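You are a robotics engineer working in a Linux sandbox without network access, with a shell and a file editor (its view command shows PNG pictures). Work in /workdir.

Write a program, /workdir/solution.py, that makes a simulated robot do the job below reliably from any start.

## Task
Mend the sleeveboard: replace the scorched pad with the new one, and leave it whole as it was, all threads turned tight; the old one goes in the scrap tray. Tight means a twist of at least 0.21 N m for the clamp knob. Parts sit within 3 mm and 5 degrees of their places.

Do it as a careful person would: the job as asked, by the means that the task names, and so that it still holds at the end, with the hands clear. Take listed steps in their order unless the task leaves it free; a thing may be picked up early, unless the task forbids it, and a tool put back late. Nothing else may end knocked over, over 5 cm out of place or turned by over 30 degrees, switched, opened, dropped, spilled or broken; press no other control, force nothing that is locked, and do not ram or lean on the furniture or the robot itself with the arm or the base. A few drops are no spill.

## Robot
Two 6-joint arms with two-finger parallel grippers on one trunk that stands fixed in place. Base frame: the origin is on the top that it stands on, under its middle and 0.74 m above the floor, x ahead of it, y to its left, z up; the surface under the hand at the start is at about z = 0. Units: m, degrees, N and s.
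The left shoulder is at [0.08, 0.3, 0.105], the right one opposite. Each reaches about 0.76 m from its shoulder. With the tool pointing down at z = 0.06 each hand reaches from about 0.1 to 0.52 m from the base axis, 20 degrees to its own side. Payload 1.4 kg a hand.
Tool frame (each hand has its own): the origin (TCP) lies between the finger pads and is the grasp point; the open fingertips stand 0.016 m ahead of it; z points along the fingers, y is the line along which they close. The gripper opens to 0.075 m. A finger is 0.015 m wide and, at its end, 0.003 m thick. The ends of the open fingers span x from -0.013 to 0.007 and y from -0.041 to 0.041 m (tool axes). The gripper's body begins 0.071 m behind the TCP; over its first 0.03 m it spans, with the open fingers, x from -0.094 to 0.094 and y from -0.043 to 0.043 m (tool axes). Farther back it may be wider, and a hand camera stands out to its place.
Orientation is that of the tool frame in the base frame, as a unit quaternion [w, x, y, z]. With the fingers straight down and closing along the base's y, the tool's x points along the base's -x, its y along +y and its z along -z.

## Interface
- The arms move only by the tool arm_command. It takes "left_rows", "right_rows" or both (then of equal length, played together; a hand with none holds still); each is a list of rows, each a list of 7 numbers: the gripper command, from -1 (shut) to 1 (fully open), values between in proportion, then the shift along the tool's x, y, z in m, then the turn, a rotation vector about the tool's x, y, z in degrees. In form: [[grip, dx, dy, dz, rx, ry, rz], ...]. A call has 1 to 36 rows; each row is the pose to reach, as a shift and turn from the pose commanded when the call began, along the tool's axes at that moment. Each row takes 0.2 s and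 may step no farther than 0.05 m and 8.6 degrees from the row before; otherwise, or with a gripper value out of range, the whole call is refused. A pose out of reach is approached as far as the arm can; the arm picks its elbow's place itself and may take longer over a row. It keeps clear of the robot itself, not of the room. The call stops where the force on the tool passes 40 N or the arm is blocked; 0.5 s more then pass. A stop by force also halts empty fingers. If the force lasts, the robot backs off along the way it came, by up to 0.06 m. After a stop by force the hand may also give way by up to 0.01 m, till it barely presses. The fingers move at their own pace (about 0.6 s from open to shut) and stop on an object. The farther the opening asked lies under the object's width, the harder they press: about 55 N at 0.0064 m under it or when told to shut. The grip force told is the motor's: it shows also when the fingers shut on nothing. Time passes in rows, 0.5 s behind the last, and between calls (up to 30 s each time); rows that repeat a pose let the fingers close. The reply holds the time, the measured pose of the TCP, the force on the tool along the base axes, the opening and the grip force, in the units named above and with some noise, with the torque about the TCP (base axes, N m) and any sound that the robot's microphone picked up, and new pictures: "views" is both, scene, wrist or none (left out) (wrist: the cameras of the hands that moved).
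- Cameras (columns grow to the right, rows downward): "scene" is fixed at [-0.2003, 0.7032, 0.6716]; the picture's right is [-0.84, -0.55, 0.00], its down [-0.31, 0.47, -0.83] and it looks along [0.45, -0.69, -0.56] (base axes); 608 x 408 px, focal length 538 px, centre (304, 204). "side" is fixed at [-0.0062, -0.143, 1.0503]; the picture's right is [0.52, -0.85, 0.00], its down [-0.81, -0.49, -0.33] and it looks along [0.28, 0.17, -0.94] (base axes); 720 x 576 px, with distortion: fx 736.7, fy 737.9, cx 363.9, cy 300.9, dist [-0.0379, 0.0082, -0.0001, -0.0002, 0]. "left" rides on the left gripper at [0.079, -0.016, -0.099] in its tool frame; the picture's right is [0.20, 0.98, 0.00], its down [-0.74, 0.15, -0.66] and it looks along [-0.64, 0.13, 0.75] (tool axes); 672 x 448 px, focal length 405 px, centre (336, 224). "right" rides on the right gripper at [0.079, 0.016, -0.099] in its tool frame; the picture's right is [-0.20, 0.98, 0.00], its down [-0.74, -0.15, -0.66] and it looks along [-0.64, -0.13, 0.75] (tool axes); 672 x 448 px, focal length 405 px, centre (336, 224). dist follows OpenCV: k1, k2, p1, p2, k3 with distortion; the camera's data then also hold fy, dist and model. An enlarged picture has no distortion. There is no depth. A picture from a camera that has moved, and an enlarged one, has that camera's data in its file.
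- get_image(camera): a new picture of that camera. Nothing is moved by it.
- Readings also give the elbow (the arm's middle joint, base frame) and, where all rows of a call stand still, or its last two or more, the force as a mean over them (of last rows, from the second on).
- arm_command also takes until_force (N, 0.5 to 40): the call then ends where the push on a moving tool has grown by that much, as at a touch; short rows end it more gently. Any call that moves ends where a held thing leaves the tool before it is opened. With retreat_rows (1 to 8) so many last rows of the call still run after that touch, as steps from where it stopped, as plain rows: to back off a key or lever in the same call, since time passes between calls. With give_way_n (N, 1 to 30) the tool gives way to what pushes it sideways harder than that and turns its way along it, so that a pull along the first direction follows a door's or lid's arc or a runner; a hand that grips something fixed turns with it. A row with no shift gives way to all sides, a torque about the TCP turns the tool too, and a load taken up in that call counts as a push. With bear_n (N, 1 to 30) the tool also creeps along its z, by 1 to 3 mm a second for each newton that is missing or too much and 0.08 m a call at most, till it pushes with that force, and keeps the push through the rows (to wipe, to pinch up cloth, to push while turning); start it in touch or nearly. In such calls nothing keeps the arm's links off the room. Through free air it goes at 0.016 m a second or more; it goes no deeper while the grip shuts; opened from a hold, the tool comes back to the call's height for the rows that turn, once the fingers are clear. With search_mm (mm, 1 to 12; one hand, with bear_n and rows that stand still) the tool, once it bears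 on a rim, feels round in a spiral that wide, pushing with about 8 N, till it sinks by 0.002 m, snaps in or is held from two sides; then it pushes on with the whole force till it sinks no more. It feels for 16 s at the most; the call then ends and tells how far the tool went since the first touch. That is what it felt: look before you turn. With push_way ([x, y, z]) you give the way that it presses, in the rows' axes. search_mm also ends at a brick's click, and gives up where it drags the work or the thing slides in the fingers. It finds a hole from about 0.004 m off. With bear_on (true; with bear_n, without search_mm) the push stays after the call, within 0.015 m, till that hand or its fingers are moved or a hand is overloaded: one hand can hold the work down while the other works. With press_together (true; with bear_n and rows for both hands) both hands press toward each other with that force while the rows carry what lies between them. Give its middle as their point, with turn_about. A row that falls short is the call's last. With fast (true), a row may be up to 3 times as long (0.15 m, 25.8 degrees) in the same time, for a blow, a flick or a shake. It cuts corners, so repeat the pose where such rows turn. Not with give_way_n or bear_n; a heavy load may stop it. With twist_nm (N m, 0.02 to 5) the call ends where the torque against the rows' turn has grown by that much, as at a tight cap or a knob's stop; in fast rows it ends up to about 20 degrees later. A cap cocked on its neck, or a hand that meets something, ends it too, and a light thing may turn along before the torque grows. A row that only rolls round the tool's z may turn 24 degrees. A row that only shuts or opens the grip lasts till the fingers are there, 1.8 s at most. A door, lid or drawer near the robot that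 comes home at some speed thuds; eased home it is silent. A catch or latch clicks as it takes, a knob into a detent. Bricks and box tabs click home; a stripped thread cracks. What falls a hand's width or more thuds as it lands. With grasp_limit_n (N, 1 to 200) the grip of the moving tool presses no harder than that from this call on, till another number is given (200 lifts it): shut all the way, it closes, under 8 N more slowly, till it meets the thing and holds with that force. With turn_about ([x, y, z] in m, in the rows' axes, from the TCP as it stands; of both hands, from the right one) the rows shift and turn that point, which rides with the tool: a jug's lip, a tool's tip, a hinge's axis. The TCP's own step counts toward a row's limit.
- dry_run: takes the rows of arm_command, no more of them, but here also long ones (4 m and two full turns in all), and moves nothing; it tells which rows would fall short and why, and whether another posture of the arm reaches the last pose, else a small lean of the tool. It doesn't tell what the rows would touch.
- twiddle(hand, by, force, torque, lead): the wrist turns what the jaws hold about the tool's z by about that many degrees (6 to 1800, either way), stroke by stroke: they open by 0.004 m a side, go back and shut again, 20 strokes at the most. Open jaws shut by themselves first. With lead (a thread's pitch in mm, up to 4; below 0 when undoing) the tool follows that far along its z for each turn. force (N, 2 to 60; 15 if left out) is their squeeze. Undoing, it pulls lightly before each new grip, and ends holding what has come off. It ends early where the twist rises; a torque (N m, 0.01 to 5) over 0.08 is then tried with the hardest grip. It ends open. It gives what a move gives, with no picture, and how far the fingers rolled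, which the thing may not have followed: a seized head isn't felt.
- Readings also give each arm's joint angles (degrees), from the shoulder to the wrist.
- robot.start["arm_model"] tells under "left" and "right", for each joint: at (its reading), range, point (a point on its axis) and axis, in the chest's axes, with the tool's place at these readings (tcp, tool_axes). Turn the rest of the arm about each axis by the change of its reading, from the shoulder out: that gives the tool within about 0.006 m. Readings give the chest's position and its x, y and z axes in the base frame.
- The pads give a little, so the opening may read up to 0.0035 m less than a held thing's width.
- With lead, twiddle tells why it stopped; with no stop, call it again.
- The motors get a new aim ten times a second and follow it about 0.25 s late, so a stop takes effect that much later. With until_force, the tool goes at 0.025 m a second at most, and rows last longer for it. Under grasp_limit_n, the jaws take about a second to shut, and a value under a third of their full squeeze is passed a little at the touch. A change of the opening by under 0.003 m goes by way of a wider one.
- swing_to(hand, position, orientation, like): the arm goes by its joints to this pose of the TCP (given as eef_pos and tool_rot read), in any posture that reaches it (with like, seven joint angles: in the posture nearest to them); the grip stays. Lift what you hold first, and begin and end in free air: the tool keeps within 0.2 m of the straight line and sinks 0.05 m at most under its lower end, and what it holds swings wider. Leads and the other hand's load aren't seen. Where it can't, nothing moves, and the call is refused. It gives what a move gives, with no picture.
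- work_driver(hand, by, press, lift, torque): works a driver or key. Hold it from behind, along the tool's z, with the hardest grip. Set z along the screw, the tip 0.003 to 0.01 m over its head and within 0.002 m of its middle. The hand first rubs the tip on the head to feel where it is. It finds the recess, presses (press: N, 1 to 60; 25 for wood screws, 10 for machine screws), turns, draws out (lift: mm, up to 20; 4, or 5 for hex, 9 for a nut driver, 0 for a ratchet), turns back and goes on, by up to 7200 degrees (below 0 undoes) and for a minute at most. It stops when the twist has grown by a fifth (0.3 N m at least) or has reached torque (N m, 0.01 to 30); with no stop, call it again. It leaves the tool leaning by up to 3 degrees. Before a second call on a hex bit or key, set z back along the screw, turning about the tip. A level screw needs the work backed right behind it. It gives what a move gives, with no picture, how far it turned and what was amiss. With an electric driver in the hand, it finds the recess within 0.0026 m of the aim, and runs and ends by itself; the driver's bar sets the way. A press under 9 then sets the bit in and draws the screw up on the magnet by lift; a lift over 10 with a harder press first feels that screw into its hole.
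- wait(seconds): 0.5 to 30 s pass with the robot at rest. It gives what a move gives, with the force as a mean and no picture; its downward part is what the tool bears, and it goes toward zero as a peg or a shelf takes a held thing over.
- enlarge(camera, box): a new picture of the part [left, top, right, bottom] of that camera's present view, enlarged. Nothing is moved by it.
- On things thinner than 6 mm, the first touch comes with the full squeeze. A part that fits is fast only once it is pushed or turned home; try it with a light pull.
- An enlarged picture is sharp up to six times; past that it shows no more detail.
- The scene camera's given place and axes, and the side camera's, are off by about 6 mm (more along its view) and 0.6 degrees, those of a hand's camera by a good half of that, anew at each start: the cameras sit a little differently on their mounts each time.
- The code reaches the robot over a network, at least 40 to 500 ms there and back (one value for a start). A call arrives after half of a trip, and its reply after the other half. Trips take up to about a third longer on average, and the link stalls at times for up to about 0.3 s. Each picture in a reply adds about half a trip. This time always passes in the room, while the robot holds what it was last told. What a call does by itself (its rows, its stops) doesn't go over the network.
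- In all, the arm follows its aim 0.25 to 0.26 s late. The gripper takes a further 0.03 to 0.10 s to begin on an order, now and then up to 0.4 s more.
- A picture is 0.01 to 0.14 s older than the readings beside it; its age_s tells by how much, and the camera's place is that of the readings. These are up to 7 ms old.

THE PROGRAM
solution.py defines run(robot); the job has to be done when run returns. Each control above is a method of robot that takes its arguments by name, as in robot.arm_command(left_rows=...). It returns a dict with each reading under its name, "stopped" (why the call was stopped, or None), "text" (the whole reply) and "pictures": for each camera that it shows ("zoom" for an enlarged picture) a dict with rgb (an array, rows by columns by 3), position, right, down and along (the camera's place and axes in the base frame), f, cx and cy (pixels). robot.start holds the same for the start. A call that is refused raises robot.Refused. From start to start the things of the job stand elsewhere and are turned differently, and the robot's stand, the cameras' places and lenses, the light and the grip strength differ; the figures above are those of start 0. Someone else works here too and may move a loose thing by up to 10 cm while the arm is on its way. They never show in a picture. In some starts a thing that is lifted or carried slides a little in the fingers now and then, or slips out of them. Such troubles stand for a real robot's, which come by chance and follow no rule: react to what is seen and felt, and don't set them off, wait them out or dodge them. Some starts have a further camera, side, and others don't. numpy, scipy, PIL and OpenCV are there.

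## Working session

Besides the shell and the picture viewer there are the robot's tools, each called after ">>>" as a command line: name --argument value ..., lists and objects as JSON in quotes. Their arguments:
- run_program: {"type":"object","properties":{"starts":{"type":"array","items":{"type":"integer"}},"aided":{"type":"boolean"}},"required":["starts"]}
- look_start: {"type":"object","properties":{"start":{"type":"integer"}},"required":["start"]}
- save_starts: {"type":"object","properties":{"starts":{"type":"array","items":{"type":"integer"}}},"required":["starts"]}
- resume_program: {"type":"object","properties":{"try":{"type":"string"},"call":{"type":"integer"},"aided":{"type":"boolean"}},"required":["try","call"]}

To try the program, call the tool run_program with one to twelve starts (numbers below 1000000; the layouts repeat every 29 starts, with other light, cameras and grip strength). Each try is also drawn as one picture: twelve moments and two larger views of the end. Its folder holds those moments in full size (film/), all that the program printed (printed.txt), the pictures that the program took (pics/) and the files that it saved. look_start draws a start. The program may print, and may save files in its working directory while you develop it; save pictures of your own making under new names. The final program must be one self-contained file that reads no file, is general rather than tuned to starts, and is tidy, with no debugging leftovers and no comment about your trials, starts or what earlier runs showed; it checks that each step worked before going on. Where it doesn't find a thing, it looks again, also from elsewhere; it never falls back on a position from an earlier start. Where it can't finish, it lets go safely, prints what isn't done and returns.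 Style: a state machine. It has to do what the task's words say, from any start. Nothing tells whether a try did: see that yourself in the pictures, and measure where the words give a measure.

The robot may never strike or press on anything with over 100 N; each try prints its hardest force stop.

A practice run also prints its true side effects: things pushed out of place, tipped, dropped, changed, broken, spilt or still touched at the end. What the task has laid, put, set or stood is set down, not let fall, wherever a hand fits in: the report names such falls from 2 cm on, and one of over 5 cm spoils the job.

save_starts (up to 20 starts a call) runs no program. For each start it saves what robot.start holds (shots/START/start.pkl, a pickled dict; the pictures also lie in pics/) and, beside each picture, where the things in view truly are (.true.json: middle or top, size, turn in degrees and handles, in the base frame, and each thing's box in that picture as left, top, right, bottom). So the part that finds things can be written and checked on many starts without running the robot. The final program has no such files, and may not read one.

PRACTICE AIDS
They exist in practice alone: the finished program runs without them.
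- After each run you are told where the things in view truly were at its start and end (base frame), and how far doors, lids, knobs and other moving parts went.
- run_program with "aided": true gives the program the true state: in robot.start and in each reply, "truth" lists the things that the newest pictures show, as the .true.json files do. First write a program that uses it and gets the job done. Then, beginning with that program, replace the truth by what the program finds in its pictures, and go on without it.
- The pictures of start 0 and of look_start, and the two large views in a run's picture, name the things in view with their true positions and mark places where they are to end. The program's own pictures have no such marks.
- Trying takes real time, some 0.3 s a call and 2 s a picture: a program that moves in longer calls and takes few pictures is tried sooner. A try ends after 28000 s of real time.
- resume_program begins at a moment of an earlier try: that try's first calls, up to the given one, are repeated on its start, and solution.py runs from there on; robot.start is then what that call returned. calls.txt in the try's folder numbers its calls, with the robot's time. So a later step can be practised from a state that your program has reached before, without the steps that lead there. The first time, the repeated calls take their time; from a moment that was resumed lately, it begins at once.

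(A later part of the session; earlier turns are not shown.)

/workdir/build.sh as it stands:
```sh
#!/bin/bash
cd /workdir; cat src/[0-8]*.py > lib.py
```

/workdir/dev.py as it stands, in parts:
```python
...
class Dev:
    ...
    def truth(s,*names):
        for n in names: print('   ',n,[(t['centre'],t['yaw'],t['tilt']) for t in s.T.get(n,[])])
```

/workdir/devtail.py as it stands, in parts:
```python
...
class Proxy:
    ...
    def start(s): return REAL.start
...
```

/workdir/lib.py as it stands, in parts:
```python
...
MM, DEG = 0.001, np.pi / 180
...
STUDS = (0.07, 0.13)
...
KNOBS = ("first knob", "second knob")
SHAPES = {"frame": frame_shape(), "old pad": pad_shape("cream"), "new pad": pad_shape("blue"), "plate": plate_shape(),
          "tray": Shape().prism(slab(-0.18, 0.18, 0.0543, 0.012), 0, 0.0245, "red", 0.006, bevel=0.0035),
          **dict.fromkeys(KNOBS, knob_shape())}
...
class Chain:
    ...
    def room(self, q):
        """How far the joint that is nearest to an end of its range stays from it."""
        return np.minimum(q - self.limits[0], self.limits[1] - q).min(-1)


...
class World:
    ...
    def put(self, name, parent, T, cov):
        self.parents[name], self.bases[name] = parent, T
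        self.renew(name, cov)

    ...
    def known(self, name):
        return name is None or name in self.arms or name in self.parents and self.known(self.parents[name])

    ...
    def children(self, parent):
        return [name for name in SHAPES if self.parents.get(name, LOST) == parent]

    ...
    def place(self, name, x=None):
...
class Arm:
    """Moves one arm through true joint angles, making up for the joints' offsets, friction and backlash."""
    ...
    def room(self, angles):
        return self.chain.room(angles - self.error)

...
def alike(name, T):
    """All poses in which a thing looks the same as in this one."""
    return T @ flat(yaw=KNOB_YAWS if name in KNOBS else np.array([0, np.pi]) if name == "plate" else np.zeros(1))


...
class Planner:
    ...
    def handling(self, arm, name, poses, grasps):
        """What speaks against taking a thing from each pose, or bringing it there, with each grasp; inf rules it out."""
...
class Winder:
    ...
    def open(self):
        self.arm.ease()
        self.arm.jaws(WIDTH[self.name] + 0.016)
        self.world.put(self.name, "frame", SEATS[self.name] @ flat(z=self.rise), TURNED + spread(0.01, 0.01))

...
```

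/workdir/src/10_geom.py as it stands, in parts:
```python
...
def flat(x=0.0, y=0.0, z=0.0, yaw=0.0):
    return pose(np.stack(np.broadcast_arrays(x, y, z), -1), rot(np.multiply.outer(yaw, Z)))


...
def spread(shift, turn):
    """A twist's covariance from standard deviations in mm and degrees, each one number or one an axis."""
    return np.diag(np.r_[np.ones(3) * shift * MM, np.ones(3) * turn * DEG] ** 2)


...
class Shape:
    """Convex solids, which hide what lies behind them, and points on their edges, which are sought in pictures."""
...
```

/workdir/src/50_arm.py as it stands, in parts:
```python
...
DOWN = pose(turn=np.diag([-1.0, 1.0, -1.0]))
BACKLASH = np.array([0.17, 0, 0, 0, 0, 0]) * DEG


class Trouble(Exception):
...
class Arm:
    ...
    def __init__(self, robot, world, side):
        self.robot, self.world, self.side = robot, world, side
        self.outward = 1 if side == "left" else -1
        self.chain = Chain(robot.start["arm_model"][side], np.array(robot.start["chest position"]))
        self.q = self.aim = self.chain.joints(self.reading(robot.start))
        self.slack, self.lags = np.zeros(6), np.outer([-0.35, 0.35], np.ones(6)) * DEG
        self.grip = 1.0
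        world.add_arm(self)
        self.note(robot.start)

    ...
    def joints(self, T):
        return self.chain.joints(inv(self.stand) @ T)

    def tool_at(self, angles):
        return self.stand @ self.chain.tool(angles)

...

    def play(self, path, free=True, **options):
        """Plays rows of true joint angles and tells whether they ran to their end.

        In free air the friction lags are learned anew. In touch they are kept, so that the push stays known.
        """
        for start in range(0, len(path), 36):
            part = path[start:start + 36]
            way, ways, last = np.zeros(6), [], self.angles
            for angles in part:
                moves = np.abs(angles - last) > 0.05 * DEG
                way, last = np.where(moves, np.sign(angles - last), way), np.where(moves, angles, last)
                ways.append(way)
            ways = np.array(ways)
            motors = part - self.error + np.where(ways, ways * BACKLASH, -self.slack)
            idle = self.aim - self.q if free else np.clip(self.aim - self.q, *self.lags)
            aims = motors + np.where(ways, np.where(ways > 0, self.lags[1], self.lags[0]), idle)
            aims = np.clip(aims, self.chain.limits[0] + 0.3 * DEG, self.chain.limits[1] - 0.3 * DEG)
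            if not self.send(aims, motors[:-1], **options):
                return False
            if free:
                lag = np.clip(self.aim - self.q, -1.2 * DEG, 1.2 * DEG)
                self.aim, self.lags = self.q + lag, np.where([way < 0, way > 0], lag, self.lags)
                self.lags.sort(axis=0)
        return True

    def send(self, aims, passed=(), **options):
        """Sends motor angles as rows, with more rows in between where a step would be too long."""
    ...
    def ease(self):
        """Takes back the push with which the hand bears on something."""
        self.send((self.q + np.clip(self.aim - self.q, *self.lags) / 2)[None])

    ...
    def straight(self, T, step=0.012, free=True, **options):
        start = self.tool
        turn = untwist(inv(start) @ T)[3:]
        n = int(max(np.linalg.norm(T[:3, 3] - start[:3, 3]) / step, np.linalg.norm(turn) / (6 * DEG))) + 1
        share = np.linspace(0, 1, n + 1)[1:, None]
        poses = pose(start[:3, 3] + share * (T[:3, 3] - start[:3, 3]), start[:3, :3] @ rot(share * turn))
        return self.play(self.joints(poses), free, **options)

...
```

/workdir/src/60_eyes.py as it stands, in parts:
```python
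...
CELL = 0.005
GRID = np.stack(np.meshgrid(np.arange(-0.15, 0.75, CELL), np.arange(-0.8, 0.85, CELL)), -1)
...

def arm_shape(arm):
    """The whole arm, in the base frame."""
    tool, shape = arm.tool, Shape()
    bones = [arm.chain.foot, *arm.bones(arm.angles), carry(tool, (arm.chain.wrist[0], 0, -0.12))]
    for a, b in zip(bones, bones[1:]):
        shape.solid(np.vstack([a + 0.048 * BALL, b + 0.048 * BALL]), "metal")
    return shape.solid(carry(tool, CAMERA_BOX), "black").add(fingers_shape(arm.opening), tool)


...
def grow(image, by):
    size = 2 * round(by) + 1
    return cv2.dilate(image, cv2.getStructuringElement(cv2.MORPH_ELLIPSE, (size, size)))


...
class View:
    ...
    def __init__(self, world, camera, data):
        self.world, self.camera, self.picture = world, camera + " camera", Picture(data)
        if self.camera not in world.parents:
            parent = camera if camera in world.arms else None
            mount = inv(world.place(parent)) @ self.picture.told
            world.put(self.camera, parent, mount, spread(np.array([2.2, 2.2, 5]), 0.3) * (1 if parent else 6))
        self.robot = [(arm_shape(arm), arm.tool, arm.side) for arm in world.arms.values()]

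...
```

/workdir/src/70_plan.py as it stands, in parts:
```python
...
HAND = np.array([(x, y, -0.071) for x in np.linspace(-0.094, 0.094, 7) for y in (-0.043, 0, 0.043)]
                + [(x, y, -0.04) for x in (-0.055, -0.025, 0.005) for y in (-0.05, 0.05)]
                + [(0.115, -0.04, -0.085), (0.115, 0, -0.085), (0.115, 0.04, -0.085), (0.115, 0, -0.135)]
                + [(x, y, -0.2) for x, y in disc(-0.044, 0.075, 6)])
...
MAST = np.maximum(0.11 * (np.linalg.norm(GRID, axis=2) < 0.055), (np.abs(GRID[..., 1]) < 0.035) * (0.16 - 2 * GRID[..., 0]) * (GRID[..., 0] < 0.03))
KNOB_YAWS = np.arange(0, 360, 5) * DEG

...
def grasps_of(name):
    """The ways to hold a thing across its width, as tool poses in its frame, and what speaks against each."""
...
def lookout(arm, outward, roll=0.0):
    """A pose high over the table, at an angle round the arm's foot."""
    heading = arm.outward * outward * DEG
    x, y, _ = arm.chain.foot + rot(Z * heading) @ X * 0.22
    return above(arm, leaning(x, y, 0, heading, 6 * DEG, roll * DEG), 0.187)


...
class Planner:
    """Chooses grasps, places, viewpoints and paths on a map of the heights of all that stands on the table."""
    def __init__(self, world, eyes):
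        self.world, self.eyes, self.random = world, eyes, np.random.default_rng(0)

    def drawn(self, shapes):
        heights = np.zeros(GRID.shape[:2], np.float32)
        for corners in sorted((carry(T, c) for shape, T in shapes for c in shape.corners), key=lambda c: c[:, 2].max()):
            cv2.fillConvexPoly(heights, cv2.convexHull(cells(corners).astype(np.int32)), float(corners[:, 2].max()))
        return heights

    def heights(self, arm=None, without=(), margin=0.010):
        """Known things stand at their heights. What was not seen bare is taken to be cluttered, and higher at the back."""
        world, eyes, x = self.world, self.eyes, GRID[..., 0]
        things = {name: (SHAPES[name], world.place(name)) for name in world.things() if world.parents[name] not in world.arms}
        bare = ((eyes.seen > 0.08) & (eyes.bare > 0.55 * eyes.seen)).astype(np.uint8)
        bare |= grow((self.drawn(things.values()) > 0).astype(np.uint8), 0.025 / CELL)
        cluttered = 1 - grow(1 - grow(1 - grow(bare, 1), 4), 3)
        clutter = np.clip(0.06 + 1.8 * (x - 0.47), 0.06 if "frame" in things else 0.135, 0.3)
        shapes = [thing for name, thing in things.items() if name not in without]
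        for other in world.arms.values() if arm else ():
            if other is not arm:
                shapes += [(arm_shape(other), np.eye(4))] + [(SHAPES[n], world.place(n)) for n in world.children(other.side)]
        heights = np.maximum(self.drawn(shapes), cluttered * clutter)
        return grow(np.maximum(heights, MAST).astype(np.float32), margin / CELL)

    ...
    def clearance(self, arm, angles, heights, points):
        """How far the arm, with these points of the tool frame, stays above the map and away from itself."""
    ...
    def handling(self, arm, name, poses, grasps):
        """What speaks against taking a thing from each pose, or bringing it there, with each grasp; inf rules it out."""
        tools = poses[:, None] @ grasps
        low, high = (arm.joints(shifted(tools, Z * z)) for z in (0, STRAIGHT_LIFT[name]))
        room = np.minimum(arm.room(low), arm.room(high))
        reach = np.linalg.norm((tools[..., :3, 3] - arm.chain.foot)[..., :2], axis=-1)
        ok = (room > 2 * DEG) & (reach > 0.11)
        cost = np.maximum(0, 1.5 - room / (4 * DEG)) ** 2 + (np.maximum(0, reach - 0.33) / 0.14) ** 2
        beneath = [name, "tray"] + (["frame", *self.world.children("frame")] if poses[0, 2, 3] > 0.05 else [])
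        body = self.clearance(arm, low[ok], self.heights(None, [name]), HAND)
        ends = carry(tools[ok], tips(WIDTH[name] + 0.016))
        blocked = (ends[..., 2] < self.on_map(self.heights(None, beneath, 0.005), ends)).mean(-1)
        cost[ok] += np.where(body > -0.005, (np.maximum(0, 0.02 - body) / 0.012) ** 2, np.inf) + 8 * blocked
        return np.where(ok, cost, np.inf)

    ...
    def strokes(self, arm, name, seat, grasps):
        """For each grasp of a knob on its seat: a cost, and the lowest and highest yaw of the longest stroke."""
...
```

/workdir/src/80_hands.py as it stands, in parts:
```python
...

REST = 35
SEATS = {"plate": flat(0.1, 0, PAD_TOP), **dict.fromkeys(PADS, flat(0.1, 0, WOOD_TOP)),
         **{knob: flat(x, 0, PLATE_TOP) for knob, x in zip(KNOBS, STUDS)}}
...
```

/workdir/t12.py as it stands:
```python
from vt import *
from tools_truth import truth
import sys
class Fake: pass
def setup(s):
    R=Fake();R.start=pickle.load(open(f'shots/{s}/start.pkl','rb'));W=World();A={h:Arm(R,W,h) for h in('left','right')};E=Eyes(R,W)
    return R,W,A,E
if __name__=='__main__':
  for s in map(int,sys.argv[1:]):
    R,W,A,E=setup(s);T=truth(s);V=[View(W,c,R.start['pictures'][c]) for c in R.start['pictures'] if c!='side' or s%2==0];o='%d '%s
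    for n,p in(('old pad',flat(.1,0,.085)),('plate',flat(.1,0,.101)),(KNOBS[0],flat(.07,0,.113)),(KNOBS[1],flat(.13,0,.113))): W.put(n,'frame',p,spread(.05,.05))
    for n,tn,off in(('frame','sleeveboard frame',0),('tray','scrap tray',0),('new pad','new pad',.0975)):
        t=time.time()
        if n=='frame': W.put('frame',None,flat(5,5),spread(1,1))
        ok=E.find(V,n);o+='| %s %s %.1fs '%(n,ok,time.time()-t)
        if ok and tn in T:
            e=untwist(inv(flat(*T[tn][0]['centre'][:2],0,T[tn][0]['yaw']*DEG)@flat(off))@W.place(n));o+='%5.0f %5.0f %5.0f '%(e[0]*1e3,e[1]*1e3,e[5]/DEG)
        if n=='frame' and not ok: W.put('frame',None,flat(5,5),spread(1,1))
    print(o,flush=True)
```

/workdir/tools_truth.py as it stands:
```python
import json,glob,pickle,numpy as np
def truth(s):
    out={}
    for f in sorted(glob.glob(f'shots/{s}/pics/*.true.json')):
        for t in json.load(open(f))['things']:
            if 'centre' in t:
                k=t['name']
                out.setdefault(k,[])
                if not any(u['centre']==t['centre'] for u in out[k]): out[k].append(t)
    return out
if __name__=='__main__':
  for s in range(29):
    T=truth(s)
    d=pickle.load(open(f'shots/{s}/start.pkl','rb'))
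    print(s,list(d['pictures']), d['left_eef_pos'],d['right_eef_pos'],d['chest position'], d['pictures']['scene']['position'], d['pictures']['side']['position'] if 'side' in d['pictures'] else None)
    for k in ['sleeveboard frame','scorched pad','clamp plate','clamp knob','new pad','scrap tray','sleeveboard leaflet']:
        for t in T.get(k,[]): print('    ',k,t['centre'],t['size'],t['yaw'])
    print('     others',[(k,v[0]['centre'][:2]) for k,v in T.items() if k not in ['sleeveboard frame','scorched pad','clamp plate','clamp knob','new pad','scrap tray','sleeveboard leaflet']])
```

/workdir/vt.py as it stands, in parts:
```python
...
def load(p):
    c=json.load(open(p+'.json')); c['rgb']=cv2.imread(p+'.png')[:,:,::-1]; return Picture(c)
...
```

```bash
cd /workdir; python3 - <<'EOF'
import re
def sub(f,a,b):
    s=open(f).read();assert s.count(a)==1,(f,a,s.count(a));open(f,'w').write(s.replace(a,b))
f='src/50_arm.py'
sub(f,'''BACKLASH = np.array([0.17, 0, 0, 0, 0, 0]) * DEG
''','''BACKLASH = np.array([0.17, 0, 0, 0, 0, 0]) * DEG
FRICTION = np.array([0.25, 0.48, 0.45, 0.36, 0.26, 0.33]) * DEG
''')
sub(f,'''        self.slack, self.lags = np.zeros(6), np.outer([-0.35, 0.35], np.ones(6)) * DEG
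''','''        self.slack, self.sag, self.friction = np.zeros(6), np.zeros(6), FRICTION
''')
sub(f,'''    def play(self, path, free=True, **options):
        """Plays rows of true joint angles and tells whether they ran to their end.

        In free air the friction lags are learned anew. In touch they are kept, so that the push stays known.
        """
''','''    def easy_lag(self, share=1.0):
        """The motors' lag behind their aim, without what goes into a push."""
        return self.sag + share * np.clip(self.aim - self.q - self.sag, -self.friction, self.friction)

    def play(self, path, free=True, **options):
        """Plays rows of true joint angles and tells whether they ran to their end.

        In free air the joints' sag and friction are learned anew. In touch they are kept, so that the push stays known.
        """
''')
sub(f,'''            idle = self.aim - self.q if free else np.clip(self.aim - self.q, *self.lags)
            aims = motors + np.where(ways, np.where(ways > 0, self.lags[1], self.lags[0]), idle)
''','''            idle = self.aim - self.q if free else self.easy_lag()
            aims = motors + np.where(ways, self.sag + ways * self.friction, idle)
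''')
sub(f,'''            if not self.send(aims, motors[:-1], **options):
                return False
            if free:
                lag = np.clip(self.aim - self.q, -1.2 * DEG, 1.2 * DEG)
                self.aim, self.lags = self.q + lag, np.where([way < 0, way > 0], lag, self.lags)
                self.lags.sort(axis=0)
        return True
''','''            if not self.send(np.vstack([aims, aims[-1]]), motors[:-1], **options):
                return False
            if free:
                miss = np.clip(self.aim - self.q - self.sag - way * self.friction, -0.8 * DEG, 0.8 * DEG) * np.abs(way)
                self.sag = self.sag + 0.6 * miss
                self.friction = np.clip(self.friction + 0.06 * way * miss, FRICTION / 2, FRICTION * 2)
        return True
''')
sub(f,'''        for start in range(0, len(path), 36):
            part = path[start:start + 36]
''','''        for start in range(0, len(path), 35):
            part = path[start:start + 35]
''')
sub(f,'''        self.send((self.q + np.clip(self.aim - self.q, *self.lags) / 2)[None])''','''        self.send((self.q + self.easy_lag(0.5))[None])''')
sub(f,'''        n = int(max(np.linalg.norm(T[:3, 3] - start[:3, 3]) / step, np.linalg.norm(turn) / (6 * DEG))) + 1
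''','''        n = int(max(np.linalg.norm(T[:3, 3] - start[:3, 3]) / step, np.linalg.norm(turn) / (6 * DEG), 1)) + 1
''')
f='src/70_plan.py'
sub(f,'''        self.world, self.eyes, self.random = world, eyes, np.random.default_rng(0)
''','''        self.world, self.eyes, self.random = world, eyes, np.random.default_rng(0)
        self.parked = {arm.side: self.drawn([(arm_shape(other, other.joints(lookout(other, REST))), np.eye(4))])
                       for arm, other in itertools.permutations(world.arms.values())}
''')
sub(f,'''        body = self.clearance(arm, low[ok], self.heights(None, [name]), HAND)
''','''        heights = np.maximum(self.heights(None, [name]), grow(self.parked[arm.side], 0.03 / CELL))
        body = self.clearance(arm, low[ok], heights, HAND)
''')
sub(f,'''KNOB_YAWS = ''','''REST = 35
KNOB_YAWS = ''')
sub(f,'''shapes += [(arm_shape(other), np.eye(4))] + [(SHAPES[n], world.place(n)) for n in world.children(other.side)]''',
'''shapes += [(arm_shape(other, other.angles), np.eye(4))]
                shapes += [(SHAPES[name], world.place(name)) for name in world.children(other.side)]''')
sub('src/80_hands.py','REST = 35\n','')
f='src/60_eyes.py'
sub(f,'''def arm_shape(arm):
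    """The whole arm, in the base frame."""
    tool, shape = arm.tool, Shape()
    bones = [arm.chain.foot, *arm.bones(arm.angles), ''','''def arm_shape(arm, angles):
    """The whole arm, in the base frame."""
    tool, shape = arm.tool_at(angles), Shape()
    bones = [arm.chain.foot, *arm.bones(angles), ''')
sub(f,'[(arm_shape(arm), arm.tool','[(arm_shape(arm, arm.angles), arm.tool')
EOF
./build.sh
cat > t25.py <<'EOF'
from t12 import *
for s in map(int,sys.argv[1:]):
    R,W,A,E=setup(s);T=truth(s);P=Planner(W,E);t0=time.time()
    g=lambda n:flat(*T[n][0]['centre'][:2],0,T[n][0]['yaw']*DEG)
    B=g('sleeveboard frame');W.put('frame',None,B,spread(1,1));W.put('new pad',None,g('new pad')@flat(.0975),spread(1,1))
    tr=g('scrap tray') if 'scrap tray' in T else flat(.42,.05,0,-np.pi/2);W.put('tray',None,tr,spread(1,1))
    m=(GRID[...,0]<.53)&(GRID[...,0]>0)&~((GRID[...,1]<-.3)&(GRID[...,0]>.2));E.seen[:]=1;E.bare[:]=m
    W.put('old pad','frame',flat(.1,0,.085),spread(1,1));o='%2d'%s
    for x in STUDS:
        gr,ag=grasps_of(KNOBS[0]);S=B@flat(x,0,.113);o+=' | (%3.0f %4.0f)'%tuple(S[:2,3]*1e3)
        for a in A.values():
            c=P.strokes(a,KNOBS[0],S,gr);k=(c[0]+ag).argmin();r=np.linalg.norm(S[:2,3]-a.chain.foot[:2])
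            o+=' %s r%3.0f'%(a.side[0],r*1e3)+(' c%4.1f l%2d s%3.0f'%(c[0,k]+ag[k],4*k,(c[2,k]-c[1,k])/DEG) if np.isfinite(c[0,k]) else ' '*15)
    print(o,flush=True)
EOF
OMP_NUM_THREADS=1 python3 t25.py $(seq 0 28); python3 -c "
import pickle;m=pickle.load(open('shots/0/start.pkl','rb'))['arm_model']['left'];print(m['range'],m['at'])"
```

```text
 0 | (227  -59) l r396 c 5.1 l12 s155 r r293 c 2.9 l 0 s240 | (249 -115) l r456 c 7.8 l20 s115 r r264 c 2.9 l 0 s245
 1 | (222 -153) l r482 c11.4 l20 s 75 r r219 c 2.8 l 0 s250 | (214 -213) l r535                r r177 c 2.8 l 0 s255
 2 | (140  -55) l r364 c 3.1 l 4 s235 r r257 c 2.9 l 0 s245 | (115 -110) l r414 c 5.9 l12 s135 r r198 c 2.8 l 0 s250
 3 | (158    0) l r315 c 2.9 l 0 s240 r r316 c 2.9 l 0 s240 | (130  -53) l r360 c 3.1 l 4 s235 r r257 c 2.9 l 0 s245
 4 | (243 -137) l r474 c10.2 l20 s 85 r r245 c 2.9 l 0 s245 | (268 -192) l r534                r r235 c 2.9 l 0 s245
 5 | (199 -146) l r467 c 8.9 l20 s100 r r208 c 2.8 l 0 s250 | (195 -206) l r523                r r165 c 3.1 l 0 s240
 6 | (247 -107) l r448 c 7.5 l20 s120 r r268 c 2.9 l 0 s245 | (285 -154) l r507                r r268 c 2.9 l 0 s245
 7 | (242 -101) l r440 c 7.2 l20 s125 r r269 c 2.9 l 0 s245 | (269 -155) l r500                r r254 c 2.9 l 0 s245
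 8 | (221  119) l r242 c 2.9 l 0 s245 r r449 c 7.5 l20 s120 | (209   60) l r282 c 2.9 l 0 s245 r r390 c 4.7 l 8 s160
 9 | (271  -63) l r419 c 6.0 l16 s140 r r317 c 2.9 l 0 s240 | (264 -122) l r469 c 9.2 l20 s 95 r r271 c 2.9 l 0 s245
10 | (145  -73) l r382 c 4.0 l 4 s230 r r243 c 2.9 l 0 s245 | (112 -123) l r426 c 6.4 l16 s130 r r185 c 2.8 l 0 s250
11 | (254  -54) l r404 c 5.4 l16 s155 r r313 c 2.9 l 0 s240 | (245 -113) l r453 c 7.8 l20 s115 r r263 c 2.9 l 0 s245
12 | (191 -115) l r435 c 6.7 l20 s135 r r227 c 2.8 l 0 s250 | (161 -167) l r477 c10.2 l20 s 85 r r167 c 3.0 l 0 s245
13 | (251   42) l r321 c 2.9 l 0 s240 r r391 c 4.7 l 8 s160 | (276  -13) l r380 c 3.7 l 4 s235 r r359 c 3.1 l 4 s235
14 | (287 -143) l r498                r r276 c 2.9 l 0 s245 | (288 -203) l r552                r r248 c 2.9 l 0 s245
15 | (247   83) l r287 c 2.9 l 0 s240 r r426 c 6.4 l20 s140 | (258   24) l r340 c 3.0 l 4 s240 r r379 c 3.7 l 4 s235
16 | (208 -137) l r461 c 8.2 l20 s110 r r220 c 2.8 l 0 s250 | (212 -197) l r519                r r184 c 2.8 l 0 s250
17 | (174 -115) l r431 c 6.6 l20 s135 r r217 c 2.8 l 0 s250 | (152 -171) l r480 c11.3 l20 s 75 r r158 c 3.5 l 0 s220
18 | (127  -36) l r342 c 3.0 l 4 s240 r r273 c 2.9 l 0 s240 | (123  -96) l r401 c 5.3 l12 s150 r r214 c 2.9 l 0 s245
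19 | (186  -87) l r407 c 5.6 l16 s150 r r247 c 2.9 l 0 s245 | (203 -145) l r467 c 9.2 l20 s 95 r r211 c 2.8 l 0 s250
20 | (236   -3) l r351 c 3.0 l 4 s235 r r345 c 3.0 l 4 s235 | (217  -60) l r393 c 4.8 l12 s165 r r287 c 2.9 l 0 s240
21 | (209  -24) l r357 c 3.1 l 4 s235 r r314 c 2.9 l 0 s245 | (234  -79) l r417 c 6.0 l16 s140 r r281 c 2.9 l 0 s245
22 | (164 -123) l r435 c 6.7 l20 s135 r r206 c 2.8 l 0 s250 | (134 -175) l r480                r r146 c10.4 l 0 s 70
23 | (151  -35) l r347 c 3.0 l 4 s240 r r280 c 2.9 l 0 s245 | (151  -95) l r405 c 5.4 l16 s155 r r224 c 2.8 l 0 s250
24 | (152  -16) l r330 c 2.9 l 0 s240 r r298 c 2.9 l 0 s245 | (127  -71) l r377 c 3.5 l 4 s240 r r239 c 2.9 l 0 s245
25 | (232 -110) l r444 c 7.2 l20 s125 r r257 c 2.9 l 0 s245 | (244 -169) l r503                r r226 c 2.8 l 0 s250
26 | (266 -133) l r479 c10.7 l20 s 80 r r265 c 2.9 l 0 s245 | (286 -189) l r539                r r252 c 2.9 l 0 s245
27 | (180 -142) l r458 c 8.1 l20 s110 r r198 c 2.8 l 0 s250 | (168 -201) l r512                r r147 c 6.8 l 0 s110
28 | (239    1) l r349 c 3.0 l 4 s235 r r350 c 3.0 l 4 s235 | (274  -48) l r409 c 5.6 l16 s150 r r330 c 2.9 l 0 s240
[[-148.0, 173.0], [-88.0, 118.0], [0.0, 0.0], [2.0, 175.0], [-88.0, 88.0], [2.0, 178.0], [-118.0, 118.0]] [0.5, 25.29, 0.0, 75.37, 80.44, 89.66, 0.64]
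```

```bash
cd /workdir; grep -c easy_lag src/50_arm.py lib.py
cat > t26.py <<'EOF'
from t12 import *
np.set_printoptions(precision=0,suppress=True,linewidth=220)
s=22
R,W,A,E=setup(s);T=truth(s);P=Planner(W,E)
g=lambda n:flat(*T[n][0]['centre'][:2],0,T[n][0]['yaw']*DEG)
B=g('sleeveboard frame');W.put('frame',None,B,spread(1,1));E.seen[:]=1;E.bare[:]=(GRID[...,0]<.53)&(GRID[...,0]>0)
gr,ag=grasps_of(KNOBS[0]);S=B@flat(.13,0,.113);a=A['right']
for k in (0,1):
  tools=alike(KNOBS[0],S)[::3]@gr[k];q=a.joints(tools);print('room',a.room(q)/DEG);print('j6',q[:,5]/DEG);print('j3',q[:,2]/DEG);print('j2',q[:,1]/DEG);print('j4',q[:,3]/DEG)
  print('clear',P.clearance(a,q,P.heights(None,[KNOBS[0]]),HAND)*1e3);print('cost',P.handling(a,KNOBS[0],alike(KNOBS[0],S)[::3],gr[k][None])[:,0])
EOF
OMP_NUM_THREADS=1 python3 t26.py
```

```text
src/50_arm.py:3
lib.py:3
room [-61. -40. -20.  -1.   2.   4.   5.   6.   7.   7.   8.   8.   8.   8.   8.   7.   7.   6.   5.   3.   2.  -2. -21. -41.]
j6 [ 179.  158.  138.  119.  102.   87.   73.   59.   47.   35.   23.   11.   -0.  -12.  -24.  -35.  -48.  -60.  -74.  -88. -103. -120. -139. -159.]
j3 [128. 128. 128. 127. 126. 125. 123. 122. 121. 120. 119. 118. 118. 118. 119. 120. 121. 122. 123. 125. 126. 127. 128. 128.]
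j2 [-38. -38. -36. -34. -32. -29. -27. -24. -22. -20. -19. -18. -18. -18. -19. -20. -22. -24. -27. -29. -32. -34. -36. -38.]
j4 [90. 90. 89. 87. 86. 84. 83. 82. 81. 81. 80. 80. 80. 80. 80. 81. 81. 82. 83. 85. 86. 87. 89. 90.]
clear [40. 34. 32. 35. 40. 50. 52. 52. 49. 24.  1. -4. -0. -5.  3. 26. 50. 52. 52. 50. 39. 35. 32. 35.]
cost [inf inf inf inf inf inf  1.  0.  0.  0.  2.  4.  3. inf  2.  0.  0.  0.  1. inf inf inf inf inf]
room [-61. -42. -24.  -6.   1.   3.   5.   6.   8.   9.   9.  10.  10.  10.   9.   9.   8.   6.   4.   3.   1.  -7. -25. -44.]
j6 [ 179.  160.  142.  124.  107.   92.   77.   63.   50.   37.   24.   12.   -0.  -13.  -25.  -38.  -51.  -64.  -78.  -93. -109. -125. -143. -162.]
j3 [126. 126. 126. 125. 125. 124. 123. 122. 122. 121. 120. 120. 120. 120. 120. 121. 122. 122. 123. 124. 125. 125. 126. 126.]
j2 [-34. -34. -33. -32. -31. -29. -27. -26. -25. -23. -23. -22. -22. -22. -23. -24. -25. -26. -27. -29. -31. -32. -33. -34.]
j4 [92. 92. 90. 89. 87. 85. 83. 82. 80. 79. 79. 78. 78. 78. 79. 79. 80. 82. 84. 85. 87. 89. 91. 92.]
clear [44. 39. 36. 38. 42. 52. 52. 52. 50. 25.  1. -6. -2. -7.  3. 27. 51. 52. 52. 51. 42. 38. 36. 40.]
cost [inf inf inf inf inf inf  1.  0.  0.  0.  2. inf  3. inf  2.  0.  0.  0.  1. inf inf inf inf inf]
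```

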